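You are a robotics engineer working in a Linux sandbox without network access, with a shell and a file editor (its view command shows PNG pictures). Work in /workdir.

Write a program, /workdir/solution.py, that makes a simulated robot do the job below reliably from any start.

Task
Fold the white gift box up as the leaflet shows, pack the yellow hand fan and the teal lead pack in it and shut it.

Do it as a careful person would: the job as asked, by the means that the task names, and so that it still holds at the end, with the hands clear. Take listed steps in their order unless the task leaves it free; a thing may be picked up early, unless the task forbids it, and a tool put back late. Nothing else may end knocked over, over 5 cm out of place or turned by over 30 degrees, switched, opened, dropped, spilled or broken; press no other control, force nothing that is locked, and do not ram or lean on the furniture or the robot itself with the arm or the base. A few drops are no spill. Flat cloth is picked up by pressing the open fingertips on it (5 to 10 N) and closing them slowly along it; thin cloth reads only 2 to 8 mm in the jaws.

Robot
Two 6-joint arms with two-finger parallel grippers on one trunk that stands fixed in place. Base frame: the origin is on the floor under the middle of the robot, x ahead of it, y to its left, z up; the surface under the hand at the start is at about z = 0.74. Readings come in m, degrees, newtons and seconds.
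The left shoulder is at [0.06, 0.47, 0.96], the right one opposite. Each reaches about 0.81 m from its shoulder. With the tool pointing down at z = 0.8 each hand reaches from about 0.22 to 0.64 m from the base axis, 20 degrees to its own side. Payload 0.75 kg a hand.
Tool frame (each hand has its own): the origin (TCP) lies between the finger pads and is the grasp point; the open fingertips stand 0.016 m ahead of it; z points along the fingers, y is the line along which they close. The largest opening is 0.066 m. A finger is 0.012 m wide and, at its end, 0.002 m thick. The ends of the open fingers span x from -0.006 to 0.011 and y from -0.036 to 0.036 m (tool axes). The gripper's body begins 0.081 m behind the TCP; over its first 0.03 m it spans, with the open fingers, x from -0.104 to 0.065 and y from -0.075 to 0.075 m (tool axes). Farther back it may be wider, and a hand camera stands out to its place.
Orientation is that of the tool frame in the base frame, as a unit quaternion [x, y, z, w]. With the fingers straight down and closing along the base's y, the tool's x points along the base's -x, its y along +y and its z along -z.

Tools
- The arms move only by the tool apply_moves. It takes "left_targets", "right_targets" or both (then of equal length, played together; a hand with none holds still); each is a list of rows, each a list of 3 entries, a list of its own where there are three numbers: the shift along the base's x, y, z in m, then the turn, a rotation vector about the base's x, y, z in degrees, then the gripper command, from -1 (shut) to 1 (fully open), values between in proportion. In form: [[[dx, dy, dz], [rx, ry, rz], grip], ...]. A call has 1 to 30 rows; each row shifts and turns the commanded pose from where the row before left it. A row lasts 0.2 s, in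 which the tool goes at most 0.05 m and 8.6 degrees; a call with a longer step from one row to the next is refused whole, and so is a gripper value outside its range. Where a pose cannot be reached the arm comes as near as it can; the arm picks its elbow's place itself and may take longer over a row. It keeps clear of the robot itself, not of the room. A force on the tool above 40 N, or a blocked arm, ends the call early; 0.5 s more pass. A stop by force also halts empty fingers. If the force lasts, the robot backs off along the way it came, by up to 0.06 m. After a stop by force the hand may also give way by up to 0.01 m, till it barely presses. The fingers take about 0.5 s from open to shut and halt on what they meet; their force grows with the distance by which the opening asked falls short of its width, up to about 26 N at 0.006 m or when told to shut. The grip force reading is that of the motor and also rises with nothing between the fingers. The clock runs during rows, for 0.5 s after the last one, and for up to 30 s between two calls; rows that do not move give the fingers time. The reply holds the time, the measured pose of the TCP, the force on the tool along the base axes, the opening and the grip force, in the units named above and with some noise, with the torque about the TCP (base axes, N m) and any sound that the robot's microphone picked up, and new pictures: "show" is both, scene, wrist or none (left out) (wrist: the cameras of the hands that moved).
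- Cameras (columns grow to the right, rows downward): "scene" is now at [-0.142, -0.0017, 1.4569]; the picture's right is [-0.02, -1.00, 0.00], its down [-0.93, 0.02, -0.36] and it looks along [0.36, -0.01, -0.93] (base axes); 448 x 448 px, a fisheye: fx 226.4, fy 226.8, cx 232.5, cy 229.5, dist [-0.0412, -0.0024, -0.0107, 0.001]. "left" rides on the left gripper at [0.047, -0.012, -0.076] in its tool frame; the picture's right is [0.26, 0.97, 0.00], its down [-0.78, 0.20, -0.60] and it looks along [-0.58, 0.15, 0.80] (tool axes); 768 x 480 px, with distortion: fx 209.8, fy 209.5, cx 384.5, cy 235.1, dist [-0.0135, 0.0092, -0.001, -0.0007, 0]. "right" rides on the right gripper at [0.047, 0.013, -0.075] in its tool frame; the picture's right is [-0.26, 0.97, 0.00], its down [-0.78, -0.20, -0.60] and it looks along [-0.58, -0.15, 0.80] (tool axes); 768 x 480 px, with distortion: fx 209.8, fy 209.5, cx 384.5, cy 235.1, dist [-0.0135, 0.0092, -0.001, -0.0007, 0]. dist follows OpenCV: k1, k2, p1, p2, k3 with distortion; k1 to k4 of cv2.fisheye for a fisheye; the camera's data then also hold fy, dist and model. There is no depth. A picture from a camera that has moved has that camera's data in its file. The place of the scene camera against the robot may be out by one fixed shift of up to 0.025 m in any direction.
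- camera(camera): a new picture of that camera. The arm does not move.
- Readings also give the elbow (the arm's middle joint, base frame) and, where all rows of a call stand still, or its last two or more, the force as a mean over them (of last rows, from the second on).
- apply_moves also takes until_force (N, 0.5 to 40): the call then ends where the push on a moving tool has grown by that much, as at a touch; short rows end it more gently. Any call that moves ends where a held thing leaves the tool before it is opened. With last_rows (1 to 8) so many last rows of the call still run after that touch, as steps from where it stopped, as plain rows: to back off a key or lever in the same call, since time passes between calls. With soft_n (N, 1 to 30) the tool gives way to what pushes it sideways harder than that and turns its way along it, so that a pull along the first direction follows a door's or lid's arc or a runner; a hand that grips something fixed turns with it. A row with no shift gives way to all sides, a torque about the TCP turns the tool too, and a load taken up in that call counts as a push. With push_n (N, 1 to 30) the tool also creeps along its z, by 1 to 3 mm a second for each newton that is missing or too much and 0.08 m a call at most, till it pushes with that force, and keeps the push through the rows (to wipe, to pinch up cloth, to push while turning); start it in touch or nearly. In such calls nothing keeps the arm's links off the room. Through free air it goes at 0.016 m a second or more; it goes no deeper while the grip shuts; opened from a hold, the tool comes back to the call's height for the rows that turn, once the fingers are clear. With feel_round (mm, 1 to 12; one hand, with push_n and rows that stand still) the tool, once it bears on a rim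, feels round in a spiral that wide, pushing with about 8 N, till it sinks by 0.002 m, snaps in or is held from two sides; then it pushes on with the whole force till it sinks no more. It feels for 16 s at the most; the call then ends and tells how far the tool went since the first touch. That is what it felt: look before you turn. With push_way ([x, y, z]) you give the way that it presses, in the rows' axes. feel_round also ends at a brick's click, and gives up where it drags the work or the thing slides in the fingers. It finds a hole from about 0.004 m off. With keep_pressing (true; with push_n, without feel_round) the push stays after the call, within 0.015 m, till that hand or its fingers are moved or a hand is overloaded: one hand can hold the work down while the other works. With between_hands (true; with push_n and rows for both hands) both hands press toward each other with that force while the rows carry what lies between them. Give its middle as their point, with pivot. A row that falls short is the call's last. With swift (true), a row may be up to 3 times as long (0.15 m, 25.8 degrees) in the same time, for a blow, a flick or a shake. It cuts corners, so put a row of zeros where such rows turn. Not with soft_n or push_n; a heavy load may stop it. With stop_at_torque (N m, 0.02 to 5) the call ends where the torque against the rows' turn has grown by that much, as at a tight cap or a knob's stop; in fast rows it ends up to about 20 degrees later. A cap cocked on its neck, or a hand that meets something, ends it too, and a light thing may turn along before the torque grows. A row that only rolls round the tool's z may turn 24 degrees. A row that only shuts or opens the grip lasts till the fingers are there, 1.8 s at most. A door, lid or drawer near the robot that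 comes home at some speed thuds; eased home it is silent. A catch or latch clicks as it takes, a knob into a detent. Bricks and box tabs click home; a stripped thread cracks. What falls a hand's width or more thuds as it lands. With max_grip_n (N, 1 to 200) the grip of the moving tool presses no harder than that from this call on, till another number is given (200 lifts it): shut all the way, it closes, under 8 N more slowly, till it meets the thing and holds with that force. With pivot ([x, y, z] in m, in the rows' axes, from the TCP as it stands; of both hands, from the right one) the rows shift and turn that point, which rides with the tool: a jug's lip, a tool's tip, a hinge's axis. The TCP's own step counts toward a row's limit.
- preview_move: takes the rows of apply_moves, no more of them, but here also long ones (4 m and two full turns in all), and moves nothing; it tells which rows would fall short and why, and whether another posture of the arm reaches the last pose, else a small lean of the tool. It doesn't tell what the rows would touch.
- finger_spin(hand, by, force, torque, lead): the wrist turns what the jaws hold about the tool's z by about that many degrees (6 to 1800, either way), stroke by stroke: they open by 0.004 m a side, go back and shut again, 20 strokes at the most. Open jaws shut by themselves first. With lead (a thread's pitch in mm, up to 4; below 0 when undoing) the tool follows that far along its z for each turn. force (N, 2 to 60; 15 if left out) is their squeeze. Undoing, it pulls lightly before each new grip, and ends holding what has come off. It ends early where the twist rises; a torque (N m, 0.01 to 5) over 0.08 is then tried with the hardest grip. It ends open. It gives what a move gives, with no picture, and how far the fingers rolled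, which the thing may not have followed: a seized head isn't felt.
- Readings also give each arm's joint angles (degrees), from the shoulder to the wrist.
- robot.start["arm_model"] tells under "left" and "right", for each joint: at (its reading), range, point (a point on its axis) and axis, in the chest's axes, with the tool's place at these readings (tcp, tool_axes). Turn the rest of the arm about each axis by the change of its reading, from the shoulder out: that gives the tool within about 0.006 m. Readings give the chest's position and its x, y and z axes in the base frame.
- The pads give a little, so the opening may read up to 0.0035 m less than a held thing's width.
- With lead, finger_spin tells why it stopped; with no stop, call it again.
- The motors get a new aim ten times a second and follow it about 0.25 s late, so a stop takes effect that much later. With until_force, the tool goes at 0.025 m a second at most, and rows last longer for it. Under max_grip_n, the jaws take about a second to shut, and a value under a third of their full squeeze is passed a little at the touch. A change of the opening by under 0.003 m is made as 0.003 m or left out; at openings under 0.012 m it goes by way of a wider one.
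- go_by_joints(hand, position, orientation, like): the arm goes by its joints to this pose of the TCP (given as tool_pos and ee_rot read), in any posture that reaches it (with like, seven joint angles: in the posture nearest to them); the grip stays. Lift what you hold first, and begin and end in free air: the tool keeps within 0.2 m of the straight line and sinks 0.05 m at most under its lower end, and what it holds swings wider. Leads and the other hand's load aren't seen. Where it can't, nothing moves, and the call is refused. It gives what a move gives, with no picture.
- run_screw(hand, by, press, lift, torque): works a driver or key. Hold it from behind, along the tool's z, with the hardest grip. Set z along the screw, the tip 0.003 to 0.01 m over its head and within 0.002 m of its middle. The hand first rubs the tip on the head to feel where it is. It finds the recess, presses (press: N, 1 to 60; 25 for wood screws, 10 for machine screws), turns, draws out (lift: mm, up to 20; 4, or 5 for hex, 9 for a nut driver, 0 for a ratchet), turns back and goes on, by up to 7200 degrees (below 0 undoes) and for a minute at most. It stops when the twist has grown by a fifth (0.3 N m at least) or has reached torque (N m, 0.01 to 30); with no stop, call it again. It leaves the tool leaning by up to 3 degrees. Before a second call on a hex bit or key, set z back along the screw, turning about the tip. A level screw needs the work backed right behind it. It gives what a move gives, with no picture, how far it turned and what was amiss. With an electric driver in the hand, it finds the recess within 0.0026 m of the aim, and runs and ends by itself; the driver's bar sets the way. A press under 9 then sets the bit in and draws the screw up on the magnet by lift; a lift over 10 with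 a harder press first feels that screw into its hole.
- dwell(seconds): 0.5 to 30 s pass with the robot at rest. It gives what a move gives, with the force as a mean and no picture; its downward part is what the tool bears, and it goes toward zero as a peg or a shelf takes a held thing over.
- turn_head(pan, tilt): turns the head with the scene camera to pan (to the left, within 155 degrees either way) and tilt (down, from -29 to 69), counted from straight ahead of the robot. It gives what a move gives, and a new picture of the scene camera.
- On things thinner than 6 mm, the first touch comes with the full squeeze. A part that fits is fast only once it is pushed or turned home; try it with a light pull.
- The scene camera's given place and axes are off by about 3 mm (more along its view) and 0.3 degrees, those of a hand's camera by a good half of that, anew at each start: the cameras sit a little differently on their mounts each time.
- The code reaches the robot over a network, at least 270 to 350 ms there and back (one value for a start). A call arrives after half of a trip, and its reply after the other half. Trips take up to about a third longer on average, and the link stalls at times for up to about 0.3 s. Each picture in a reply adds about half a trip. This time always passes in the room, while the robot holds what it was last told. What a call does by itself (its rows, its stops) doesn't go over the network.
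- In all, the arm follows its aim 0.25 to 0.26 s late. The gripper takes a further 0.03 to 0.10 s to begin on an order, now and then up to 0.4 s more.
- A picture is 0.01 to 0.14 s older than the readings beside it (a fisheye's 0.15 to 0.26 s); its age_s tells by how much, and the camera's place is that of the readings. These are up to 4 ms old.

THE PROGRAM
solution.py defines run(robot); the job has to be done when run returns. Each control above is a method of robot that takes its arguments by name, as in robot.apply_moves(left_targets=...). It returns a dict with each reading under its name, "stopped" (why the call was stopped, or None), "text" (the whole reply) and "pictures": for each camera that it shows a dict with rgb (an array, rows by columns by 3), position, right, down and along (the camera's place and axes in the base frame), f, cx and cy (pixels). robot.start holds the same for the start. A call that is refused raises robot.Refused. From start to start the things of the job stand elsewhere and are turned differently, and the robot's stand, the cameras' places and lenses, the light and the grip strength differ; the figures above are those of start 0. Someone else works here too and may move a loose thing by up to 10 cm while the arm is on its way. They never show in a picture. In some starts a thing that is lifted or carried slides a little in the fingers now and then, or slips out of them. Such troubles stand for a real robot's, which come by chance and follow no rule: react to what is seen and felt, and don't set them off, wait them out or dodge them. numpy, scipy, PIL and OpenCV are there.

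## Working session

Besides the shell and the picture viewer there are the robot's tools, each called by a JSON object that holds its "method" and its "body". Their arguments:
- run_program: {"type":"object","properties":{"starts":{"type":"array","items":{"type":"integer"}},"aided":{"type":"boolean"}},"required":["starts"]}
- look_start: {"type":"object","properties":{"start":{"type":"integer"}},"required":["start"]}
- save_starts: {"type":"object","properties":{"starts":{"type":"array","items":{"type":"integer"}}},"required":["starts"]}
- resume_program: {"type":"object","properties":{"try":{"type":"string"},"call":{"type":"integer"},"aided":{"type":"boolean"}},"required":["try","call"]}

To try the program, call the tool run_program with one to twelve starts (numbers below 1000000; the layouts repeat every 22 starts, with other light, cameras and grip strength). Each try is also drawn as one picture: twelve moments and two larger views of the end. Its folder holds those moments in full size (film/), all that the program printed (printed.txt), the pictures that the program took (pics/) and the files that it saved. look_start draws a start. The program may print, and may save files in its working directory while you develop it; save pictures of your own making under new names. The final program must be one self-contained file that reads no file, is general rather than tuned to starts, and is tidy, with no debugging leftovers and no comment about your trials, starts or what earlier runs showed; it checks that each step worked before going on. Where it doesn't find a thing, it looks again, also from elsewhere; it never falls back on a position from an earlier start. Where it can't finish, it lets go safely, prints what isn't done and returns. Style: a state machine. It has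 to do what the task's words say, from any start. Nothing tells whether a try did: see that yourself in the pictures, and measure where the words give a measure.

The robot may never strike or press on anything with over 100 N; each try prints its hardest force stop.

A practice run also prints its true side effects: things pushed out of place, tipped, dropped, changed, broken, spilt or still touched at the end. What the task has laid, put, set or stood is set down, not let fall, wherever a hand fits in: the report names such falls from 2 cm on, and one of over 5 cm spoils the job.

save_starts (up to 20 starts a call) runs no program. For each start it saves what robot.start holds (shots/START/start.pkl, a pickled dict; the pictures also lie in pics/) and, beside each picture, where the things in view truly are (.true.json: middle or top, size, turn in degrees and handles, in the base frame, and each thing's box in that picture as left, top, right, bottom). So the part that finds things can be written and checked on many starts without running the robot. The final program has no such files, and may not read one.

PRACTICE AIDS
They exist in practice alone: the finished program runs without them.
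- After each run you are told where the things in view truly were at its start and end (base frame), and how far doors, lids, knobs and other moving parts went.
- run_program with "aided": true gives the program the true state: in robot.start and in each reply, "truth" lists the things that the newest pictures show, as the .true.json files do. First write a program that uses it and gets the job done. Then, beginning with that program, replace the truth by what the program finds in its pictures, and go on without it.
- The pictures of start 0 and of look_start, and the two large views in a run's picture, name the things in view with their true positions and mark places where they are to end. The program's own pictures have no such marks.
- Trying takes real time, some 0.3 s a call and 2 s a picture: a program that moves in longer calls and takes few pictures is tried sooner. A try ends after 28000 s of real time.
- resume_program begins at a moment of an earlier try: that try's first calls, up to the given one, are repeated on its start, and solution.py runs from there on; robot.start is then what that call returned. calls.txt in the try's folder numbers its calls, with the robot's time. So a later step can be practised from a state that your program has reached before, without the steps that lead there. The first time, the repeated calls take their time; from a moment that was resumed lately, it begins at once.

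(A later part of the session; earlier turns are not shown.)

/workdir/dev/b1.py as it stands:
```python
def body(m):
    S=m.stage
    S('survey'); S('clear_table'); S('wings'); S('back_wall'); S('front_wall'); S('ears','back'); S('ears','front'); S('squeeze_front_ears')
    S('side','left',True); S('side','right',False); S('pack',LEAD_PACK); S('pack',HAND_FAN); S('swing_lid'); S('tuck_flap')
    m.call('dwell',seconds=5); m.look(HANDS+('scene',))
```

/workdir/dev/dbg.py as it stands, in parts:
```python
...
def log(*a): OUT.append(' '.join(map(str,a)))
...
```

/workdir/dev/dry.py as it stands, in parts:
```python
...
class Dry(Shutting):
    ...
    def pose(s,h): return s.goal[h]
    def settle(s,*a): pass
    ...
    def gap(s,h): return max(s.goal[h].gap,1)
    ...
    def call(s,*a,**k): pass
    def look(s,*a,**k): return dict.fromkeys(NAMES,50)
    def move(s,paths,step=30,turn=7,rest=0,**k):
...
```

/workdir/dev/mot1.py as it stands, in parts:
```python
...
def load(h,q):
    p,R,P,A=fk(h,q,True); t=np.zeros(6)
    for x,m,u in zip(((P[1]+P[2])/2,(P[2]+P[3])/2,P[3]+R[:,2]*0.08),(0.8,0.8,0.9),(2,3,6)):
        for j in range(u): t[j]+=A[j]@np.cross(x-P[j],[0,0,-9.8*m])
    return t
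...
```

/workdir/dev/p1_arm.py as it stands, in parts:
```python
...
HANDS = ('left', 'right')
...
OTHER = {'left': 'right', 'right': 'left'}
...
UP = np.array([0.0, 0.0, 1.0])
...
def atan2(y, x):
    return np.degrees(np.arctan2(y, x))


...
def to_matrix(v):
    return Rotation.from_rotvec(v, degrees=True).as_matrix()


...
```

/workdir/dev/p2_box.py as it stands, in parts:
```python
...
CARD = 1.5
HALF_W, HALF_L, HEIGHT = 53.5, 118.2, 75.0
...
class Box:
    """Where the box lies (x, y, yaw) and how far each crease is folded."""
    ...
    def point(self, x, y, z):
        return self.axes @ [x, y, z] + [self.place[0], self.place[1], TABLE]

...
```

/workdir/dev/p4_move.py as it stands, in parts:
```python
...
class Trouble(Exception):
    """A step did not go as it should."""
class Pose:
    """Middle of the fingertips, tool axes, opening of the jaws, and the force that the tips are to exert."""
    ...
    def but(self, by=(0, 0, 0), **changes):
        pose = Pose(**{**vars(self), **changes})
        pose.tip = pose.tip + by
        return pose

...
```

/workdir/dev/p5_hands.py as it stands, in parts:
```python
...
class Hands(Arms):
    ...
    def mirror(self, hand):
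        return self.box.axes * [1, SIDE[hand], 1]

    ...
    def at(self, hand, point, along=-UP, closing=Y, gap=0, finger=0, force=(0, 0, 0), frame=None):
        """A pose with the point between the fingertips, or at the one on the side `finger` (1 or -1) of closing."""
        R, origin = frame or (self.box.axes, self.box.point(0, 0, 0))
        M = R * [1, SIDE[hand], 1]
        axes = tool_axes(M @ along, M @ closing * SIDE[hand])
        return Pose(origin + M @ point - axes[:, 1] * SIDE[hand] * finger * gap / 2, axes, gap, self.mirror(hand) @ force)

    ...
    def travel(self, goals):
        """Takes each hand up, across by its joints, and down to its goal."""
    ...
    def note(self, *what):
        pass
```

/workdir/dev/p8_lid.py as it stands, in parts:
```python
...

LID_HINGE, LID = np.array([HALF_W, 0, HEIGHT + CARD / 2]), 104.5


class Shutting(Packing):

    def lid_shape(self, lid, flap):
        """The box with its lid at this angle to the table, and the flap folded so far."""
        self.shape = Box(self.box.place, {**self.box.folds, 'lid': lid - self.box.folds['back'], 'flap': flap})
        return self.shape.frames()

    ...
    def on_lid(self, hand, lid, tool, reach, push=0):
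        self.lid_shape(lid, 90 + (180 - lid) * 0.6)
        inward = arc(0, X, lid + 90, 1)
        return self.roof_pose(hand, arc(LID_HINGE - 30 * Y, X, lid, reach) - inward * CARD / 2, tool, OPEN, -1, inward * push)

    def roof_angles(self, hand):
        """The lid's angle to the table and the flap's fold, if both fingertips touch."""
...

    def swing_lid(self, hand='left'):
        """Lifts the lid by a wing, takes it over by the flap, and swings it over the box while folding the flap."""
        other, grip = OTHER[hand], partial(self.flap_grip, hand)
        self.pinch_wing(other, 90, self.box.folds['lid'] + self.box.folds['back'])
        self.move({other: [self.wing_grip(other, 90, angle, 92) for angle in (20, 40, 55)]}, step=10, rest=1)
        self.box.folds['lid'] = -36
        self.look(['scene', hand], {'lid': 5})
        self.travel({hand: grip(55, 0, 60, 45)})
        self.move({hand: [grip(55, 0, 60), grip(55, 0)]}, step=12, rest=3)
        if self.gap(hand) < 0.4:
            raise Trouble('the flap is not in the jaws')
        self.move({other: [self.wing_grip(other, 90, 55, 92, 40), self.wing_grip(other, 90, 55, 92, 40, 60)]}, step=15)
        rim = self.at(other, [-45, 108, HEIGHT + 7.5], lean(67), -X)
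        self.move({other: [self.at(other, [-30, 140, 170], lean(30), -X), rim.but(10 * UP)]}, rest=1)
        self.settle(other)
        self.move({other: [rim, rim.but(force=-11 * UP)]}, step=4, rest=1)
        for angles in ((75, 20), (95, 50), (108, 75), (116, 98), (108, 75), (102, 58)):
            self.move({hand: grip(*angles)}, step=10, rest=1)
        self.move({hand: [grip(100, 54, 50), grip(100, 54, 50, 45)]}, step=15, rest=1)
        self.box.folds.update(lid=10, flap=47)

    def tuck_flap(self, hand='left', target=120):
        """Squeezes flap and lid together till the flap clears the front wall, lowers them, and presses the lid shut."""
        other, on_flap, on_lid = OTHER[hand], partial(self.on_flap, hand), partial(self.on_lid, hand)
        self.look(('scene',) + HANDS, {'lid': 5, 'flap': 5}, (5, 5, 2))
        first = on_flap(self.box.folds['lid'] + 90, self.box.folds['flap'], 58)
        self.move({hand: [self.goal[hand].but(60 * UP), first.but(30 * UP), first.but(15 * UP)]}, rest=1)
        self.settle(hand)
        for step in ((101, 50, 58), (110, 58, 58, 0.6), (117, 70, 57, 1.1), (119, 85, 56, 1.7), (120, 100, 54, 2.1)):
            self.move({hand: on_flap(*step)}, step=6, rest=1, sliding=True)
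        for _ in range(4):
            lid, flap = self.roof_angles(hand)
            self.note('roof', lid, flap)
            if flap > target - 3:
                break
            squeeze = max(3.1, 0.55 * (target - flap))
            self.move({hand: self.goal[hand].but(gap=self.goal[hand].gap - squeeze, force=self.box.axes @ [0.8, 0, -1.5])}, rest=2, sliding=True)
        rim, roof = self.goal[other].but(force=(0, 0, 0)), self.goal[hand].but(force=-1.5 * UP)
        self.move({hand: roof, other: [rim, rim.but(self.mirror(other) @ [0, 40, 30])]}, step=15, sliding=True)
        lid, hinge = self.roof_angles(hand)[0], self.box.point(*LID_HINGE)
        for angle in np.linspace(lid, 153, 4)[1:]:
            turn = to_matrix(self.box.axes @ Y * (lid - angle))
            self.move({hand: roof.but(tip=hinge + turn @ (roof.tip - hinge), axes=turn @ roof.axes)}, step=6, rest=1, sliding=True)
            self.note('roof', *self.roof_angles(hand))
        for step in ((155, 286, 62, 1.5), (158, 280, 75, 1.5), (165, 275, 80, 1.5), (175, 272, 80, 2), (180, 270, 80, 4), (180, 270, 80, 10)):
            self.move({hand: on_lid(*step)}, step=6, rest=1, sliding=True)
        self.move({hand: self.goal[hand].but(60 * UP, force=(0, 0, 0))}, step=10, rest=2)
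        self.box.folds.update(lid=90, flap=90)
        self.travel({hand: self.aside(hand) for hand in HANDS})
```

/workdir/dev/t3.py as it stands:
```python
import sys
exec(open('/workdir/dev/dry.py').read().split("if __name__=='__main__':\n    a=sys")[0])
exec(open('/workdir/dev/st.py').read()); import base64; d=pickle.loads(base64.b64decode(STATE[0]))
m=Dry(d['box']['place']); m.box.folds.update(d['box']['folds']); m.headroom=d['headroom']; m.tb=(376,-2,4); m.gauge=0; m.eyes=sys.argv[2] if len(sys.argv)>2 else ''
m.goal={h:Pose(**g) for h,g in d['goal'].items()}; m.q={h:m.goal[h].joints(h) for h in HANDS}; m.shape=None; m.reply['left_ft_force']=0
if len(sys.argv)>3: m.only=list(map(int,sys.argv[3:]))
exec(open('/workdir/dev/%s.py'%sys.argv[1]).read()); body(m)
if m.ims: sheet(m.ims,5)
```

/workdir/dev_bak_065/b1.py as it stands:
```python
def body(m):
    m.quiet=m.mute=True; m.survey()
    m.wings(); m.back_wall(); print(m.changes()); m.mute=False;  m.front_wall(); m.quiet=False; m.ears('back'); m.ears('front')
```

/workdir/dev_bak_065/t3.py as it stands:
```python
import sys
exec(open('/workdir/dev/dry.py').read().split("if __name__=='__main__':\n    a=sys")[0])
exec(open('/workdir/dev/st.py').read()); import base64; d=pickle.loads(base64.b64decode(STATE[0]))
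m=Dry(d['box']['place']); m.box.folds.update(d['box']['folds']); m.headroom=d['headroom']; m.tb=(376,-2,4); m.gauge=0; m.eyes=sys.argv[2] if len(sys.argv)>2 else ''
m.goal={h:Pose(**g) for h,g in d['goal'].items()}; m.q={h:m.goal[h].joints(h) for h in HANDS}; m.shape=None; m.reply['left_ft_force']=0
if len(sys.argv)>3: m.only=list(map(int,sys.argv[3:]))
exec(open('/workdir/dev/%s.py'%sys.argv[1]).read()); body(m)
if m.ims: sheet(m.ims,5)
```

```bash
cd /workdir; python3 - <<'E'
import re
p='dev/p8_lid.py'; s=open(p).read()
old=s[s.index("    def swing_lid(self"):s.index("        rim = self.at(other, [-45")]
new='''    def wing_jaws(self, hand, lid, y, gap, under=0, place=None):
        """The jaws astride the lid and a wing from the side, with one finger that far under the lid."""
        frame = self.lid_shape(lid, 0, place)['lid']
        self.shape.folds.update({h + ' wing': max(80, 90 + atan2(110 - y, gap - under)) for h in HANDS})
        return self.at(hand, [188, y, -CARD / 2 - under], -Y, UP, gap, -1, frame=frame)

    def wing_clamp(self, hand, lid, place=None):
        return self.wing_jaws(hand, lid, 84, 9, place=place).but(gap=0)

    def fold_wings(self):
        """Squeezes both wings onto the lid, sets the box square by them, and raises the lid."""
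        lid = self.box.folds['lid'] + self.box.folds['back']
        self.travel({hand: self.wing_jaws(hand, lid, 160, 58, 14) for hand in HANDS})
        self.move({hand: [self.wing_jaws(hand, lid, 104, 58, 14), self.wing_jaws(hand, lid + 10, 84, 44), self.wing_clamp(hand, 22)]
                   for hand in HANDS}, step=10, rest=3)
        if not all(4 < self.gap(hand) < 16 for hand in HANDS):
            raise Trouble('the wings are not in the jaws')
        places = [self.box.place + (STAND - self.box.place) * share for share in np.linspace(0, 1, 4)]
        self.move({hand: [self.wing_clamp(hand, 22, place) for place in places] for hand in HANDS}, step=6, turn=2, rest=1)
        self.box.place = places[-1]
        self.move({hand: [self.wing_clamp(hand, angle) for angle in (33, 44, 55)] for hand in HANDS}, step=8, rest=1)
        self.box.folds['lid'] = -36

    def unclamp_wing(self, hand):
        self.move({hand: [self.wing_jaws(hand, 55, *at) for at in ((84, 44, 3), (112, 50, 6), (160, 50, 6))]}, step=8, sliding=True)
        self.box.folds[hand + ' wing'] = 90

    def swing_lid(self, hand='left'):
        """Takes the lid over by the flap, and swings it over the box while folding the flap."""
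        other, grip = OTHER[hand], partial(self.flap_grip, hand)
        self.unclamp_wing(hand)
        self.box.folds[other + ' wing'] = 160
        self.look(['scene', hand], {'lid': 5}, (6, 6, 3))
        self.move({hand: grip(55, 0, 60, 60)}, rest=1)
        self.settle(hand)
        self.move({hand: [grip(55, 0, 60), grip(55, 0)]}, step=12, rest=3)
        if self.gap(hand) < 0.4:
            raise Trouble('the flap is not in the jaws')
        self.unclamp_wing(other)
'''
s=s.replace(old,new)
s=s.replace('''    def lid_shape(self, lid, flap):''','''    def lid_shape(self, lid, flap, place=None):''')
s=s.replace("Box(self.box.place, {**self.box.folds, 'lid': lid - self.box.folds['back'], 'flap': flap})","Box(self.box.place if place is None else place, {**self.box.folds, 'lid': lid - self.box.folds['back'], 'flap': flap})")
s=s.replace("LID_HINGE, LID = np.array([HALF_W, 0, HEIGHT + CARD / 2]), 104.5","LID_HINGE, LID = np.array([HALF_W, 0, HEIGHT + CARD / 2]), 104.5\nSTAND = np.array([382.0, 0, 0])")
open(p,'w').write(s)
E
cat > dev/b2.py <<'E'
def body(m):
    S=m.stage
    S('fold_wings'); S('swing_lid'); S('tuck_flap')
    m.call('dwell',seconds=5); m.look(HANDS+('scene',))
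E
sed -i "s/S('swing_lid')/S('fold_wings'); S('swing_lid')/" dev/b1.py
./mr b2 066_start14 237; cat dev/dry.py | cut -c1-260; timeout 100 python3 dev/t3.py b2 | tail -40
```

```text
travel<pack 571.1
"""dry.py x,y,yaw|all step,step [eyes] [moves] : kinematic dry run, reports reach and clearance, draws the end pose of moves"""
import sys,os
exec(open(os.path.dirname(os.path.abspath(__file__))+'/viewer.py').read().split("if __name__")[0])
for f in('p5_hands','p6_job','p7_pack','p8_lid','dbg')+tuple(os.environ.get('X','').split()): exec(open(f'{D}/{f}.py').read())
LAY=[(365,-142,-29),(305,-15,-31),(312,18,4),(331,29,-7),(338,-105,30),(341,78,-24),(259,34,-14),(337,9,-9),(296,-35,-16),(299,-58,-15),(323,2,-30),(291,80,13),(318,58,-6),(332,-47,0),(254,22,5),(297,-46,2),(283,-63,-4),(281,18,-10),(287,-13,-6),(329,-56,24),(
TH=[((522,285,-55),(353,-448,29)),((439,250,139),(326,-320,-145)),((448,446,-15),(440,-285,-155)),((549,343,13),(421,-259,108)),((510,328,47),(312,-442,-11)),((553,484,107),(510,-275,-106)),((428,422,74),(420,-283,80)),((540,305,-92),(391,-346,-88)),((388,401,
def find_thing(t,m,near=None): return m.places[t]
class Dry(Shutting):
    def __init__(s,place):
        s.box=Box(place); s.clicks=0; s.ims=[]; s.t=0; s.n=0; s.eyes=''; s.only=None; s.headroom=120; s.shape=None; s.mute=False; s.near='right'; s.places={}
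        s.goal={h:Pose([310,SIDE[h]*130+np.clip(place[1],-60,60),850],rot_x(-SIDE[h]*30)@rot_z(-SIDE[h]*50)@tool_axes(-UP,Y),66) for h in HANDS}; s.q={h:s.goal[h].joints(h) for h in HANDS}
        s.reply={'text':'click','stopped':None}
    def pose(s,h): return s.goal[h]
    def settle(s,*a): pass
    def stage(s,n,*a): getattr(s,n)(*a)
    def view(s,c): return s
    def holds(s,*a): return True
    def roof_angles(s,h): return 128,120
    def gap(s,h): return max(s.goal[h].gap,1)
    def felt(s,h): return s.goal[h].force
    def call(s,*a,**k): pass
    def look(s,*a,**k): return dict.fromkeys(NAMES,50)
    def move(s,paths,step=30,turn=7,rest=0,**k):
        tag=caller(); s.n+=1; s.clicks+=1; W={}; free='travel' in tag or 'let_go' in tag
        paths={h:p if isinstance(p,list) else [p] for h,p in paths.items()}
        B=box_solids(s.shape if s.shape and not free else s.box)
        for i in range(max(map(len,paths.values()))):
            legs={h:(s.goal[h],p[min(i,len(p)-1)]) for h,p in paths.items()}
            n=1+int(max(max(np.linalg.norm(b.tip-a.tip)/step,np.linalg.norm(to_vector(b.axes@a.axes.T))/turn) for a,b in legs.values())); s.t+=n*.2
            for j in range(1,n+1):
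                for h,(a,b) in legs.items():
                    s.goal[h]=a.toward(b,j/n); q=s.goal[h].joints(h,s.q[h])
                    if q is None: W[h+' UNREACH']=s.goal[h].tip; continue
                    if (q<JOINT_MIN).any() or (q>JOINT_MAX).any() or np.abs(q-s.q[h]).max()>60: W[h+' LIMIT']=q.round()
                    if q[4]<15: W[h+' singular']=min(W.get(h+' singular',99),round(q[4]))
                    if q[2]<30: W[h+' stretched']=round(q[2])
                    s.q[h]=q
                if (j==n or j%3==0) and not s.mute:
                    S={h:hand_solids(s.goal[h],h) for h in HANDS}
                    hits=[('L'+a,'R'+b,d) for a,b,d in near(S['left'],S['right'],24)]
                    for h in paths:
                        hits+=[(h[0]+a,b,d) for a,b,d in near(S[h],ROOM,22) if not(b=='table' and(a[0]=='f' or d>12))]
                        if free: hits+=[(h[0]+a,b,d) for a,b,d in near(S[h],B,3) if not(a[0]=='f' and b=='floor')]
                    for a,b,d in hits: W[a+'/'+b]=min(W.get(a+'/'+b,99),d)
        s.t+=0.9+rest*.2
        for h in HANDS if not s.mute else():
            for a,b,d in near(hand_solids(s.goal[h],h),B,5):
                if a[0]!='f' or a=='fore' or (d<.01 and os.environ.get('F')): W[h[0]+a+'/'+b]=d
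        if W and not s.mute: print(' ',s.n,tag,str(W).replace("'",'').replace('array',''))
        if(s.only is None and not free) or s.n in(s.only or()): s.ims+=[draw(s.shape if s.shape and not free else s.box,s.goal,s.box.axes@EYES[e],text='%d %s'%(s.n,tag),size=(260,240),scale=.6) for e in s.eyes if not s.mute]
        if free: s.shape=None
        return True
if __name__=='__main__':
    a=sys.argv[1]
    for place in LAY if a=='all' else [LAY[int(i)] for i in a.split(',')]:
        m=Dry(place); m.places=dict(zip((HAND_FAN,LEAD_PACK),np.array(TH[LAY.index(place)],float))); m.eyes=sys.argv[3] if len(sys.argv)>3 else ''; print(LAY.index(place),place)
        if len(sys.argv)>4: m.only=list(map(int,sys.argv[4:]))
        for step in sys.argv[2].split(','): m.mute=step[0]=='_'; eval('m.'+step.lstrip('_').replace(';',',')+('' if step[-1]==')' else '()'))
    print('time',round(m.t))
    if m.ims: sheet(m.ims,5 if len(m.eyes)==1 else 6 if len(m.eyes)==3 else 4)Traceback (most recent call last):
  File "/workdir/dev/t3.py", line 7, in <module>
    exec(open('/workdir/dev/%s.py'%sys.argv[1]).read()); body(m)
                                                         ~~~~^^^
  File "<string>", line 3, in body
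  File "<string>", line 15, in stage
  File "<string>", line 60, in fold_wings
Trouble: the wings are not in the jaws
```

```bash
cd /workdir; sed -i "s/def gap(s,h): return max(s.goal\[h\].gap,1)/def gap(s,h): return max(s.goal[h].gap,9)/" dev/dry.py; timeout 100 python3 dev/t3.py b2 | cut -c1-200| tail -40
```

```text
(no output)
```

```bash
cd /workdir; timeout 100 python3 dev/t3.py b2 a 2 3 5 6 7 9 10 11 12 13| cut -c1-200| tail -40
```

```text
(no output)
```

View /workdir/v.png

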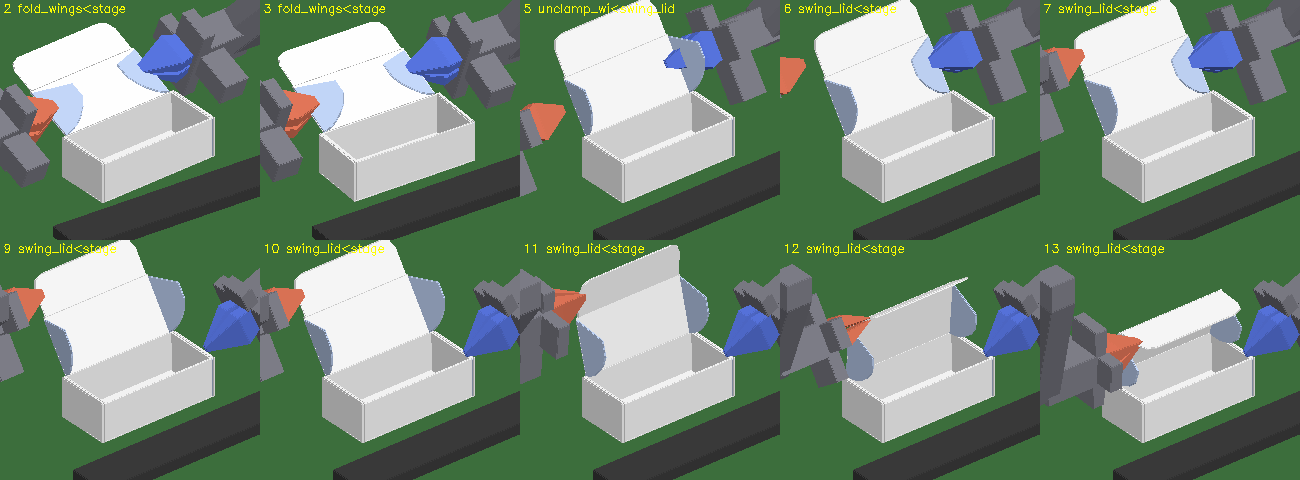

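{"method": "resume_program", "body": {"try": "066_start14", "call": 237, "aided": true}}

```text
start 14: the program ran to its end; ended at 581 s after 2 calls; force stops 0; side effects: gift box lid is still touched; gift box right dust is still touched; gift box left dust is still touched; picture: runs/069_start14/film.png
truly, at the start (base frame, m): white gift box middle [0.254, 0.022, 0.741], turned -85.0 degrees; yellow hand fan middle [0.25, 0.371, 0.774], turned 147.0 degrees; white gift box inside top [0.258, 0.022, 0.742], turned -85.0 degrees; teal lead pack middle [0.374, -0.389, 0.751], turned -11.0 degrees; white gift box left lid wing middle [0.422, 0.175, 0.741], turned to 0.0 degrees (shut 90.0, open 0.0); white gift box left back ear middle [0.331, 0.169, 0.741], turned to 0.0 degrees (shut 90.0, open 0.0); white gift box right back ear middle [0.355, -0.11, 0.741], turned to 0.0 degrees (shut 90.0, open 0.0); white gift box right lid wing middle [0.446, -0.1, 0.741], turned to 0.0 degrees (shut 90.0, open 0.0); white gift box right wall top middle [0.271, -0.173, 0.741], turned to 0.0 degrees (shut 90.0, open 0.0); white gift box right inner wall middle [0.275, -0.213, 0.741], turned to 0.0 degrees (shut 90.0, open 0.0); white gift box right outer wall middle [0.268, -0.134, 0.741], turned to -0.0 degrees (shut 90.0, open 0.0); white gift box lid middle [0.434, 0.037, 0.741], turned to -0.0 degrees (shut 90.0, open 0.0); white gift box left outer wall middle [0.24, 0.177, 0.741], turned to -0.0 degrees (shut 90.0, open 0.0); white gift box left inner wall middle [0.233, 0.256, 0.741], turned to 0.0 degrees (shut 90.0, open 0.0); white gift box back wall middle [0.345, 0.03, 0.741], turned to -0.0 degrees (shut 90.0, open 0.0); white gift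 box tuck flap middle [0.521, 0.045, 0.741], turned to -0.0 degrees (shut 90.0, open 0.0)
truly, at the end (base frame, m): white gift box middle [0.388, 0.001, 0.742], turned -85.0 degrees; yellow hand fan middle [0.384, -0.001, 0.78], turned 96.0 degrees; white gift box inside top [0.392, 0.001, 0.743], turned -85.0 degrees; teal lead pack middle [0.412, 0.066, 0.754], turned -75.0 degrees; white gift box right lid wing middle [0.495, -0.072, 0.839], turned to 172.0 degrees (shut 90.0, open 0.0); white gift box left lid wing middle [0.48, 0.091, 0.84], turned to 172.0 degrees (shut 90.0, open 0.0); white gift box left back ear middle [0.406, 0.119, 0.778], turned to 89.5 degrees (shut 90.0, open 0.0); white gift box lid middle [0.489, 0.01, 0.836], turned to -68.6 degrees (shut 90.0, open 0.0); white gift box right back ear middle [0.427, -0.112, 0.777], turned to 89.5 degrees (shut 90.0, open 0.0); white gift box right wall top middle [0.398, -0.115, 0.816], turned to 89.1 degrees (shut 90.0, open 0.0); white gift box left inner wall middle [0.377, 0.114, 0.78], turned to 86.0 degrees (shut 90.0, open 0.0); white gift box left outer wall middle [0.377, 0.119, 0.78], turned to 89.7 degrees (shut 90.0, open 0.0); white gift box right inner wall middle [0.398, -0.113, 0.779], turned to 91.1 degrees (shut 90.0, open 0.0); white gift box right outer wall middle [0.398, -0.117, 0.779], turned to 89.7 degrees (shut 90.0, open 0.0); white gift box tuck flap middle [0.569, 0.017, 0.869], turned to 0.7 degrees (shut 90.0, open 0.0); white gift box back wall middle [0.441, 0.005, 0.779], turned to 90.6 degrees (shut 90.0, open 0.0)
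truly, parts that move: white gift box left lid wing turns from 90 (shut) to 0 (open) degrees: 0 at the start, 0 to 172 on the way, 172 at the end; white gift box left back ear turns from 90 (shut) to 0 (open) degrees: 0 at the start, -71.4 to 151.3 on the way, 89.5 at the end; white gift box right back ear turns from 90 (shut) to 0 (open) degrees: 0 at the start, -71.4 to 152.5 on the way, 89.5 at the end; white gift box right lid wing turns from 90 (shut) to 0 (open) degrees: 0 at the start, 0 to 172 on the way, 172 at the end; white gift box right wall top turns from 90 (shut) to 0 (open) degrees: 0 at the start, -1.8 to 97.4 on the way, 89.1 at the end; white gift box right inner wall turns from 90 (shut) to 0 (open) degrees: 0 at the start, -0.3 to 98.2 on the way, 91.1 at the end; white gift box right outer wall turns from 90 (shut) to 0 (open) degrees: -0 at the start, -0.1 to 90.3 on the way, 89.7 at the end; white gift box lid turns from 90 (shut) to 0 (open) degrees: -0 at the start, -140 to 2 on the way, -68.6 at the end
<run_path>.Trouble: the wings are not in the jaws ['body:1486', 'stage:1473', 'fold_wings:1348']
n239 real 10 (388, 1, 5.0, 0) back=91 front=89 lbe=90 lfe=90 li=86 lo=90 lt=94 lw=172 lid=-69 rbe=90 rfe=90 ri=91 ro=90 rt=89 rw=172
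```

```bash
cd /workdir; cat runs/069_start14/dbg.txt | cut -c1-200; sed -i "s/return self.wing_jaws(hand, lid, 84, 9, place=place).but(gap=0)/return self.wing_jaws(hand, lid, 84, 5, place=place).but(gap=0)/; s/if not all(4 < self.gap(hand) < 16 for hand in HANDS):/if not all(2 < self.gap(hand) < 12 for hand in HANDS):/" dev/p8_lid.py; ./mr b2 066_start14 237
```

```text
== fold_wings 237 t571
#239 fold_wings<stage l e[ 3  3 -1] w3.8 r e[2 1 2] w4.6 | back=91 box=(388,1,5.0,0) fan=(384,0,779,96,5) lid=-69 lw=172 pack=(412,66,754,-75,0) rw=172
travel<pack 571.1
```

{"method": "resume_program", "body": {"try": "066_start14", "call": 237, "aided": true}}

```text
start 14: the program ran to its end; ended at 680 s after 53 calls; force stops 0; side effects: none; picture: runs/070_start14/film.png
truly, at the start (base frame, m): white gift box middle [0.254, 0.022, 0.741], turned -85.0 degrees; yellow hand fan middle [0.25, 0.371, 0.774], turned 147.0 degrees; white gift box inside top [0.258, 0.022, 0.742], turned -85.0 degrees; teal lead pack middle [0.374, -0.389, 0.751], turned -11.0 degrees; white gift box left lid wing middle [0.422, 0.175, 0.741], turned to 0.0 degrees (shut 90.0, open 0.0); white gift box left back ear middle [0.331, 0.169, 0.741], turned to 0.0 degrees (shut 90.0, open 0.0); white gift box right back ear middle [0.355, -0.11, 0.741], turned to 0.0 degrees (shut 90.0, open 0.0); white gift box right lid wing middle [0.446, -0.1, 0.741], turned to 0.0 degrees (shut 90.0, open 0.0); white gift box right wall top middle [0.271, -0.173, 0.741], turned to 0.0 degrees (shut 90.0, open 0.0); white gift box right inner wall middle [0.275, -0.213, 0.741], turned to 0.0 degrees (shut 90.0, open 0.0); white gift box right outer wall middle [0.268, -0.134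, 0.741], turned to -0.0 degrees (shut 90.0, open 0.0); white gift box lid middle [0.434, 0.037, 0.741], turned to -0.0 degrees (shut 90.0, open 0.0); white gift box left outer wall middle [0.24, 0.177, 0.741], turned to -0.0 degrees (shut 90.0, open 0.0); white gift box left inner wall middle [0.233, 0.256, 0.741], turned to 0.0 degrees (shut 90.0, open 0.0); white gift box back wall middle [0.345, 0.03, 0.741], turned to -0.0 degrees (shut 90.0, open 0.0); white gift box tuck flap middle [0.521, 0.045, 0.741], turned to -0.0 degrees (shut 90.0, open 0.0)
truly, at the end (base frame, m): white gift box middle [0.397, -0.001, 0.741], turned -93.0 degrees; yellow hand fan middle [0.396, -0.001, 0.778], turned 84.0 degrees; white gift box inside top [0.401, -0.001, 0.742], turned -93.0 degrees; teal lead pack middle [0.435, 0.059, 0.753], turned -86.0 degrees; white gift box right lid wing middle [0.392, -0.104, 0.845], turned to 102.8 degrees (shut 90.0, open 0.0); white gift box left lid wing middle [0.403, 0.104, 0.844], turned to 101.3 degrees (shut 90.0, open 0.0); white gift box right wall top middle [0.391, -0.117, 0.816], turned to 94.3 degrees (shut 90.0, open 0.0); white gift box left wall top middle [0.403, 0.115, 0.816], turned to 93.2 degrees (shut 90.0, open 0.0); white gift box right outer wall middle [0.39, -0.119, 0.779], turned to 89.7 degrees (shut 90.0, open 0.0); white gift box left outer wall middle [0.404, 0.118, 0.779], turned to 89.7 degrees (shut 90.0, open 0.0); white gift box tuck flap middle [0.357, 0.002, 0.9], turned to 62.0 degrees (shut 90.0, open 0.0); white gift box lid middle [0.42, -0.002, 0.86], turned to 32.4 degrees (shut 90.0, open 0.0); white gift box back wall middle [0.45, -0.003, 0.779], turned to 90.9 degrees (shut 90.0, open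 0.0); white gift box front wall middle [0.344, 0.002, 0.778], turned to 90.8 degrees (shut 90.0, open 0.0); gift box leaflet middle [0.713, -0.028, 0.873], turned -93.0 degrees; manual carton middle [0.7, -0.5, 0.795], turned -88.0 degrees
truly, parts that move: white gift box left lid wing turns from 90 (shut) to 0 (open) degrees: 0 at the start, 0 to 172 on the way, 101.3 at the end; white gift box left back ear turns from 90 (shut) to 0 (open) degrees: 0 at the start, 0 to 89.5 on the way, 89.5 at the end; white gift box right back ear turns from 90 (shut) to 0 (open) degrees: 0 at the start, 0 to 89.5 on the way, 89.5 at the end; white gift box right lid wing turns from 90 (shut) to 0 (open) degrees: 0 at the start, 0 to 172 on the way, 102.8 at the end; white gift box right wall top turns from 90 (shut) to 0 (open) degrees: 0 at the start, 0 to 94.5 on the way, 94.3 at the end; white gift box right inner wall turns from 90 (shut) to 0 (open) degrees: 0 at the start, 0 to 91.1 on the way, 85.1 at the end; white gift box right outer wall turns from 90 (shut) to 0 (open) degrees: -0 at the start, -0 to 90.2 on the way, 89.7 at the end; white gift box lid turns from 90 (shut) to 0 (open) degrees: -0 at the start, -84.8 to 86.6 on the way, 32.4 at the end
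n290 real 218 (397, -1, -3.0, 0) back=91 flap=62 front=91 lbe=90 lfe=90 li=86 lo=90 lt=93 lw=101 lid=32 rbe=90 rfe=90 ri=85 ro=90 rt=94 rw=103
```

```bash
cd /workdir; W=190 dev/sec 070_14 fold_wings; cat dev/roof.py
```

```text
== fold_wings 237 t571
#239 fold_wings l [3 3 0] w3.8 r [3 2 4] w4.3 | box=(388,1,5.0,0) fan=(385,0,778,96,5) lid=-68 lw=172 pack=(414,66,753,-75,0) rw=172
#240 fold_wings l [4 3 0] w3.8 r [4 3 4] w4.3 | box=(390,0,0.0,0) fan=(386,-3,780,90,7) pack=(422,62,753,-80,0)
#241 fold_wings l [5 4 1] w4.0 r [5 2 4] w4.3 | fan=(387,-1,779,90,6) lid=-35 pack=(422,63,753,-80,0)
== swing_lid 241 t585
#242 unclamp_wi<swing_lid l [0 0 1] | box=(390,1,0.0,0) fan=(387,0,778,90,5) lw=102
 look 244 t589 [386. 2. 1.] err [-1.9 0.5 0.6] 341 lid=-36/-35(6)
#245 swing_lid l [0 1 -1] | fan=(387,1,778,90,5) pack=(422,64,753,-80,0)
#246 swing_lid l [1 0 0] w1.0 | box=(389,2,0.0,0) fan=(387,2,778,90,4)
#247 unclamp_wi<swing_lid r [1 -1 0] | box=(390,2,0.0,0) fan=(387,2,778,89,4) rw=104
#248 swing_lid r [2 0 0] | fan=(387,0,779,89,7)
#249 swing_lid r [-1 1 0] | box=(388,2,1.0,1) fan=(385,1,780,90,5) flap=2 lid=-39 pack=(419,65,755,-79,1) ri=87 rt=93
#250 swing_lid l [0 -1 2] w1.0 | fan=(385,0,780,90,7) flap=19 lid=-16
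#251 swing_lid l [-1 -1 2] w1.0 | box=(389,1,0.0,0) fan=(386,1,779,89,5) flap=48 lid=5 pack=(420,64,754,-80,0) ri=85
#252 swing_lid l [-1 0 2] w1.0 | fan=(386,0,779,89,5) flap=74 lid=18 pack=(421,64,754,-80,0)
#253 swing_lid l [-2 0 0] w1.0 | fan=(386,-2,780,89,7) flap=96 lid=28 pack=(421,63,754,-80,0)
#254 swing_lid l [0 0 1] w1.0 | box=(390,0,-1.0,0) fan=(388,0,779,88,5) flap=73 lid=20 pack=(423,63,754,-81,0)
#255 swing_lid l [0 -1 0] w1.0 | fan=(388,-2,780,88,7) flap=56 lid=14 pack=(423,62,754,-81,0)
#256 swing_lid l [-1 -2 1] | fan=(388,-1,779,88,6) flap=49 lid=5 pack=(423,62,753,-81,0)
== tuck_flap 256 t620
 look 259 t620 [387. 1. -1.] err [-1.2 0.5 0.1] 300 lid=5/5(4) flap=50/49(7)
#260 tuck_flap l [0 -1 19] | fan=(388,-1,779,88,5)
#261 settle<tuck_flap l [-1 0 -4] | fan=(388,-1,778,88,5)
#262 tuck_flap l [1 -1 7] | fan=(388,-2,779,88,6) flap=51 lid=8 pack=(422,62,753,-81,0)
#263 tuck_flap l [1 -2 6] | fan=(388,-1,779,88,5) flap=54 lid=19
#264 tuck_flap l [1 -2 5] | fan=(388,-1,778,88,4) flap=68 lid=25
#265 tuck_flap l [4 0 0] | fan=(388,-2,780,88,7) flap=89 lid=27
#266 tuck_flap l [10 2 2] | fan=(388,-1,779,88,5) flap=108 pack=(423,62,753,-81,0)
 . roof 109.71470494105603 111.58087100197915
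#267 tuck_flap l [10 2 1] | fan=(388,-2,780,88,7) flap=110
 . roof 111.38304094091268 112.32652671052506
#268 tuck_flap l [9 2 1] | fan=(388,0,778,88,4) lid=25
 . roof 113.59225327187092 112.96794615108318
#269 tuck_flap l [9 2 0] | fan=(388,0,778,87,4) flap=113 lid=27
 . roof 116.32273801576297 114.7020430132847
 !! 270 stopped in row 3 (left hand): the held thing left the tool; the commanded pose is now the measured one []
#273 tuck_flap l [8 2 2] | fan=(389,-1,778,87,5)
#274 tuck_flap l [3 0 3] r [-1 -1 -1] | fan=(389,-1,778,87,4) flap=106 lid=30
#275 tuck_flap l [1 -2 4] | fan=(389,-2,779,87,6) lid=41
 . roof 131.8791372894726 105.48207496825367
#276 tuck_flap l [1 -2 3] | fan=(389,-1,778,87,5) lid=53
 . roof 143.1988624211797 105.4671732034625
#277 tuck_flap l [-2 -2 1] | back=91 box=(397,-1,-3.0,0) fan=(395,-2,778,85,4) flap=99 front=91 lid=65 pack=(432,60,753,-83,0)
 . roof 155.90550821259643 105.53435140385437
#278 tuck_flap l [-3 -3 0] | fan=(396,-1,778,85,4) flap=70
#279 tuck_flap l [-1 -2 4] | fan=(395,-3,779,85,6) flap=66
#280 tuck_flap l [1 -2 0] | fan=(396,-1,778,85,4) lid=74
#281 tuck_flap l [0 -1 0] | fan=(395,-2,779,84,5) lid=84
#282 tuck_flap l [1 -1 5] | fan=(395,-3,780,84,7) pack=(433,59,753,-84,0)
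#283 tuck_flap l [0 0 2] | fan=(396,-2,778,84,4) lid=87 lw=104 pack=(434,59,753,-85,0)
#284 tuck_flap l [2 -1 4] | fan=(396,-2,779,84,5) flap=62 lid=50 lw=101 pack=(435,59,753,-86,0)
#285 travel<tuck_flap | fan=(396,-1,778,84,5) lid=32
 look 290 t679 [395. -0. -3.] err [-0.6 0.3 -0. ] 457 
import sys,glob
exec(open('/workdir/dev/viewer.py').read().split("if __name__")[0])
np.set_printoptions(precision=1,suppress=True,linewidth=200)
L=pickle.load(open(sorted(glob.glob(f'/workdir/runs/{sys.argv[1]}*'))[-1]+'/log.pkl','rb'))
for l in L:
    if int(sys.argv[2])<=l['n']<=int(sys.argv[3]):
        b,P=logged(l); p=P['left']; F=b.frames(); t=[p.tip+s*p.axes[:,1]*p.gap/2 for s in(1,-1)]; t.sort(key=lambda a:a[0])
        f=(t[0]-F['flap'][1])@F['flap'][0]; r=(t[1]-F['lid'][1])@F['lid'][0]; tip=b.local(F['flap'][0]@[302.5,0,0]+F['flap'][1])
        print(l['n'],'lid %.0f flap %.0f gap %.1f | front r %.0f off %.1f | rear from corner %.0f off %.1f | flap tip x %.0f z %.0f'%(b.folds['lid'],b.folds['flap'],p.gap,f[0]-233,-f[2],233-r[0],-r[2],tip[0],tip[2]),l['tb'])
```

```bash
cd /workdir; python3 dev/roof.py 070 262 279; python3 - <<'E'
import pickle,glob
for d in sorted(glob.glob('/workdir/runs/066*')):
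    L=pickle.load(open(d+'/log.pkl','rb'))
    for w in ('left wing','right wing'):
        v=[(l['n'],round(l['tf'].get(w,0))) for l in L if l['tag'].startswith('crease_win')]
        i=max(range(len(v)),key=lambda i:v[i][1]); print(d[-8:],w,v[i],v[i+1],end=' | ')
    print()
E
```

```text
262 lid 8 flap 51 gap 63.7 | front r 66 off 3.1 | rear from corner -36 off 13.8 | flap tip x -20 z 215 (390, 0, -1.0, 0)
263 lid 19 flap 54 gap 63.7 | front r 61 off 3.0 | rear from corner -18 off 12.4 | flap tip x -47 z 195 (390, 0, -1.0, 0)
264 lid 25 flap 68 gap 63.8 | front r 58 off 2.8 | rear from corner 2 off 4.8 | flap tip x -61 z 166 (390, 0, -1.0, 0)
265 lid 27 flap 89 gap 64.0 | front r 55 off 3.2 | rear from corner 24 off 2.4 | flap tip x -56 z 138 (390, 0, -1.0, 0)
266 lid 26 flap 108 gap 64.0 | front r 55 off 3.1 | rear from corner 40 off 5.8 | flap tip x -40 z 123 (390, 0, -1.0, 0)
267 lid 26 flap 110 gap 61.1 | front r 54 off 2.6 | rear from corner 40 off 4.2 | flap tip x -39 z 122 (390, 0, -1.0, 0)
268 lid 25 flap 111 gap 57.4 | front r 53 off 3.5 | rear from corner 39 off 1.6 | flap tip x -37 z 121 (390, 0, -1.0, 0)
269 lid 27 flap 113 gap 51.8 | front r 49 off 2.5 | rear from corner 39 off 0.7 | flap tip x -37 z 117 (390, 0, -1.0, 0)
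270 lid 28 flap 113 gap 50.2 | front r 47 off 2.5 | rear from corner 38 off 0.7 | flap tip x -38 z 115 (390, 0, -1.0, 0)
271 lid 28 flap 113 gap 50.2 | front r 47 off 2.4 | rear from corner 38 off 0.9 | flap tip x -38 z 115 (390, 0, -1.0, 0)
272 lid 28 flap 113 gap 50.1 | front r 46 off 2.9 | rear from corner 37 off 1.3 | flap tip x -37 z 117 (390, 0, -1.0, 0)
273 lid 27 flap 112 gap 49.4 | front r 46 off 2.8 | rear from corner 36 off 0.6 | flap tip x -39 z 117 (390, 0, -1.0, 0)
274 lid 30 flap 106 gap 49.3 | front r 43 off 2.6 | rear from corner 34 off 0.7 | flap tip x -47 z 116 (390, 0, -1.0, 0)
275 lid 41 flap 105 gap 49.1 | front r 42 off 2.7 | rear from corner 33 off 1.5 | flap tip x -54 z 96 (390, 0, -1.0, 0)
276 lid 53 flap 105 gap 49.3 | front r 42 off 2.8 | rear from corner 34 off 0.9 | flap tip x -56 z 75 (390, 0, -1.0, 0)
277 lid 65 flap 99 gap 49.3 | front r 42 off 3.8 | rear from corner 27 off 0.7 | flap tip x -60 z 51 (397, -1, -3.0, 0)
278 lid 66 flap 70 gap 65.9 | front r 43 off 3.4 | rear from corner 34 off 1.8 | flap tip x -91 z 65 (397, -1, -3.0, 0)
279 lid 66 flap 66 gap 65.9 | front r 45 off 17.7 | rear from corner 21 off 1.7 | flap tip x -95 z 69 (397, -1, -3.0, 0)
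6_start0 left wing (44, 172) (45, 90) | 6_start0 right wing (28, 172) (29, 90) | 
6_start1 left wing (61, 172) (62, 91) | 6_start1 right wing (42, 172) (43, 91) | 
_start14 left wing (33, 172) (34, 90) | _start14 right wing (54, 172) (55, 90) | 
6_start3 left wing (68, 172) (69, 91) | 6_start3 right wing (44, 172) (45, 90) | 
6_start4 left wing (33, 172) (34, 91) | 6_start4 right wing (55, 172) (56, 90) | 
6_start5 left wing (66, 172) (67, 90) | 6_start5 right wing (47, 172) (48, 91) | 
```

```bash
cd /workdir; python3 - <<'E'
p='dev/p8_lid.py'; s=open(p).read()
old=s[s.index("        for _ in range(4):\n            lid, flap = self.roof_angles"):s.index("        self.move({hand: self.goal[hand].but(60 * UP, force")]
new='''        self.move({hand: self.goal[hand].but(gap=45)}, rest=6, sliding=True, max_grip_n=6)
        roof, hinge = self.pose(hand).but(gap=45, force=self.box.axes @ [1.2, 0, -1.6]), self.box.point(*LID_HINGE)
        lid, flap = self.roof_angles(hand)
        self.note('roof', lid, flap)
        for angle in np.linspace(lid, 151, 4)[1:]:
            turn = to_matrix(self.box.axes @ Y * (lid - angle))
            self.move({hand: Pose(hinge + turn @ (roof.tip - hinge), turn @ roof.axes, roof.gap, turn @ roof.force)}, step=6, rest=1, sliding=True)
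            self.note('roof', *self.roof_angles(hand))
        self.move({hand: [on_lid(153, 288, 62, 1.5), on_lid(158, 280, 75, 1.5)]}, step=6, rest=1, sliding=True, max_grip_n=200)
        rim = self.goal[other].but(force=(0, 0, 0))
        self.move({other: [rim, rim.but(self.mirror(other) @ [0, 40, 30])]}, step=15)
        for step in ((165, 275, 80, 1.5), (175, 272, 80, 2), (180, 270, 80, 4), (180, 270, 80, 10)):
            self.move({hand: on_lid(*step)}, step=6, rest=1, sliding=True)
        self.call('dwell', seconds=5)
'''
s=s.replace(old,new).replace(", target=120","")
open(p,'w').write(s)
E
cat > dev/b2.py <<'E'
def body(m):
    S=m.stage
    S('tuck_flap')
    m.call('dwell',seconds=5); m.look(HANDS+('scene',))
E
./mr b2 070_start14 256
```

```text
swing_lid<stage 620.3
```

{"method": "resume_program", "body": {"try": "070_start14", "call": 256, "aided": true}}

```text
start 14: the program ran to its end; ended at 677 s after 27 calls; force stops 0; side effects: none; picture: runs/071_start14/film.png
truly, at the start (base frame, m): white gift box middle [0.254, 0.022, 0.741], turned -85.0 degrees; yellow hand fan middle [0.25, 0.371, 0.774], turned 147.0 degrees; white gift box inside top [0.258, 0.022, 0.742], turned -85.0 degrees; teal lead pack middle [0.374, -0.389, 0.751], turned -11.0 degrees; white gift box left lid wing middle [0.422, 0.175, 0.741], turned to 0.0 degrees (shut 90.0, open 0.0); white gift box left back ear middle [0.331, 0.169, 0.741], turned to 0.0 degrees (shut 90.0, open 0.0); white gift box right back ear middle [0.355, -0.11, 0.741], turned to 0.0 degrees (shut 90.0, open 0.0); white gift box right lid wing middle [0.446, -0.1, 0.741], turned to 0.0 degrees (shut 90.0, open 0.0); white gift box right wall top middle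 [0.271, -0.173, 0.741], turned to 0.0 degrees (shut 90.0, open 0.0); white gift box right inner wall middle [0.275, -0.213, 0.741], turned to 0.0 degrees (shut 90.0, open 0.0); white gift box right outer wall middle [0.268, -0.134, 0.741], turned to -0.0 degrees (shut 90.0, open 0.0); white gift box lid middle [0.434, 0.037, 0.741], turned to -0.0 degrees (shut 90.0, open 0.0); white gift box left outer wall middle [0.24, 0.177, 0.741], turned to -0.0 degrees (shut 90.0, open 0.0); white gift box left inner wall middle [0.233, 0.256, 0.741], turned to 0.0 degrees (shut 90.0, open 0.0); white gift box back wall middle [0.345, 0.03, 0.741], turned to -0.0 degrees (shut 90.0, open 0.0); white gift box tuck flap middle [0.521, 0.045, 0.741], turned to -0.0 degrees (shut 90.0, open 0.0)
truly, at the end (base frame, m): white gift box right wall top middle [0.389, -0.117, 0.816], turned to 94.4 degrees (shut 90.0, open 0.0); white gift box left wall top middle [0.403, 0.115, 0.816], turned to 93.2 degrees (shut 90.0, open 0.0); white gift box right lid wing middle [0.391, -0.105, 0.786], turned to 102.9 degrees (shut 90.0, open 0.0); white gift box right outer wall middle [0.389, -0.119, 0.779], turned to 89.7 degrees (shut 90.0, open 0.0); white gift box right inner wall middle [0.39, -0.114, 0.779], turned to 85.0 degrees (shut 90.0, open 0.0); white gift box left outer wall middle [0.403, 0.117, 0.779], turned to 89.7 degrees (shut 90.0, open 0.0); white gift box left lid wing middle [0.403, 0.1, 0.787], turned to 107.4 degrees (shut 90.0, open 0.0); white gift box left inner wall middle [0.403, 0.112, 0.779], turned to 86.3 degrees (shut 90.0, open 0.0); white gift box lid middle [0.396, -0.001, 0.814], turned to 91.2 degrees (shut 90.0, open 0.0); white gift box back wall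 middle [0.449, -0.004, 0.779], turned to 91.0 degrees (shut 90.0, open 0.0); white gift box front wall middle [0.342, 0.002, 0.778], turned to 89.3 degrees (shut 90.0, open 0.0); white gift box tuck flap middle [0.344, 0.002, 0.777], turned to 88.4 degrees (shut 90.0, open 0.0); gift box leaflet middle [0.713, -0.028, 0.873], turned -93.0 degrees; manual carton middle [0.7, -0.5, 0.795], turned -88.0 degrees
truly, parts that move: white gift box left lid wing turns from 90 (shut) to 0 (open) degrees: 0 at the start, 0 to 172 on the way, 107.4 at the end; white gift box left back ear turns from 90 (shut) to 0 (open) degrees: 0 at the start, 0 to 89.5 on the way, 89.5 at the end; white gift box right back ear turns from 90 (shut) to 0 (open) degrees: 0 at the start, 0 to 89.5 on the way, 89.5 at the end; white gift box right lid wing turns from 90 (shut) to 0 (open) degrees: 0 at the start, 0 to 172 on the way, 102.9 at the end; white gift box right wall top turns from 90 (shut) to 0 (open) degrees: 0 at the start, 0 to 94.6 on the way, 94.4 at the end; white gift box right inner wall turns from 90 (shut) to 0 (open) degrees: 0 at the start, 0 to 91.1 on the way, 85 at the end; white gift box right outer wall turns from 90 (shut) to 0 (open) degrees: -0 at the start, -0 to 89.7 on the way, 89.7 at the end; white gift box lid turns from 90 (shut) to 0 (open) degrees: -0 at the start, -84.8 to 91.3 on the way, 91.2 at the end
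n283 real 112 (396, -1, -3.0, 0) back=91 flap=88 front=89 lbe=90 lfe=90 li=86 lo=90 lt=93 lw=107 lid=91 rbe=90 rfe=90 ri=85 ro=90 rt=94 rw=103
```

```bash
cd /workdir; W=150 dev/sec 071_14 tuck | sed 's/fan=([^)]*)//; s/pack=([^)]*)//' | tail -24; python3 dev/roof.py 071 266 275; ls runs/071_start14/film
```

```text
 look 259 t620 [387. 1. -1.] err [-1. 0.6 0.1] 295 lid=5/5(4) flap=51/49(7)
#260 tuck_flap l [0 0 16] | 
#261 settle<tuck_flap l [0 -1 1] | 
#262 tuck_flap l [1 0 4] |  flap=51 lid=9 
#263 tuck_flap l [0 -1 4] |  flap=55 lid=20
#264 tuck_flap l [1 0 4] |  flap=67 lid=26
#265 tuck_flap l [2 1 -2] |  flap=88 lid=29
#266 tuck_flap l [7 5 -2] |  flap=108 
#267 tuck_flap l [10 5 -2] | back=88  flap=113
 . roof 114.79282603480263 116.52838108979253
#268 tuck_flap l [5 0 5] | back=85 lid=40
 . roof 121.91343352944737 120.54854508372274
#269 tuck_flap l [5 0 6] |  lid=52
 . roof 133.74107563261913 121.51728267451222
#270 tuck_flap l [5 1 1] | box=(397,-3,-4.0,0)  lid=70 
 . roof 150.7850706222229 128.29021640126334
#271 tuck_flap l [4 0 4] | back=89 box=(396,-3,-4.0,0)  front=88 lid=66 
#272 tuck_flap r [1 -1 -1] | box=(396,-2,-3.0,0)  flap=105 
#273 tuck_flap l [-2 0 -1] | back=91  flap=102 lid=76
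#274 tuck_flap l [-1 0 0] |  flap=95 lid=84 
#275 tuck_flap l [-1 1 4] |  lid=86 
#276 tuck_flap l [-1 1 0] | flap=92 lid=88 lw=104 
#278 tuck_flap l [1 0 3] | box=(396,-1,-3.0,0)  flap=88 lid=91 lw=107 
 look 283 t675 [394. -1. -3.] err [-0.7 -0.2 -0.4] 614 
266 lid 28 flap 108 gap 64.0 | front r 53 off 2.8 | rear from corner 43 off 5.7 | flap tip x -43 z 118 (390, 0, -1.0, 0)
267 lid 28 flap 113 gap 54.7 | front r 52 off 2.4 | rear from corner 41 off 0.6 | flap tip x -35 z 118 (390, 0, -1.0, 0)
268 lid 40 flap 113 gap 51.5 | front r 50 off 2.9 | rear from corner 36 off 0.6 | flap tip x -37 z 102 (390, 0, -1.0, 0)
269 lid 52 flap 113 gap 51.4 | front r 50 off 2.4 | rear from corner 36 off 0.7 | flap tip x -40 z 82 (390, 0, -1.0, 0)
270 lid 70 flap 113 gap 48.2 | front r 45 off 3.9 | rear from corner 29 off 0.6 | flap tip x -37 z 51 (397, -3, -4.0, 0)
271 lid 66 flap 113 gap 65.9 | front r 22 off 41.0 | rear from corner 24 off 1.9 | flap tip x -43 z 50 (396, -3, -4.0, 0)
272 lid 66 flap 105 gap 65.9 | front r 25 off 40.9 | rear from corner 22 off 2.1 | flap tip x -52 z 49 (396, -2, -3.0, 0)
273 lid 76 flap 102 gap 65.9 | front r 9 off 47.1 | rear from corner 18 off 2.2 | flap tip x -52 z 31 (396, -2, -3.0, 0)
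274 lid 84 flap 95 gap 65.8 | front r 1 off 47.2 | rear from corner 18 off 2.7 | flap tip x -52 z 15 (396, -2, -3.0, 0)
275 lid 86 flap 94 gap 65.4 | front r -0 off 46.4 | rear from corner 19 off 1.8 | flap tip x -52 z 13 (396, -2, -3.0, 0)
00_567s.png
01_567s.png
02_598s.png
03_598s.png
04_621s.png
05_621s.png
06_654s.png
07_654s.png
08_676s.png
09_676s.png
10_677s.png
11_677s.png
```

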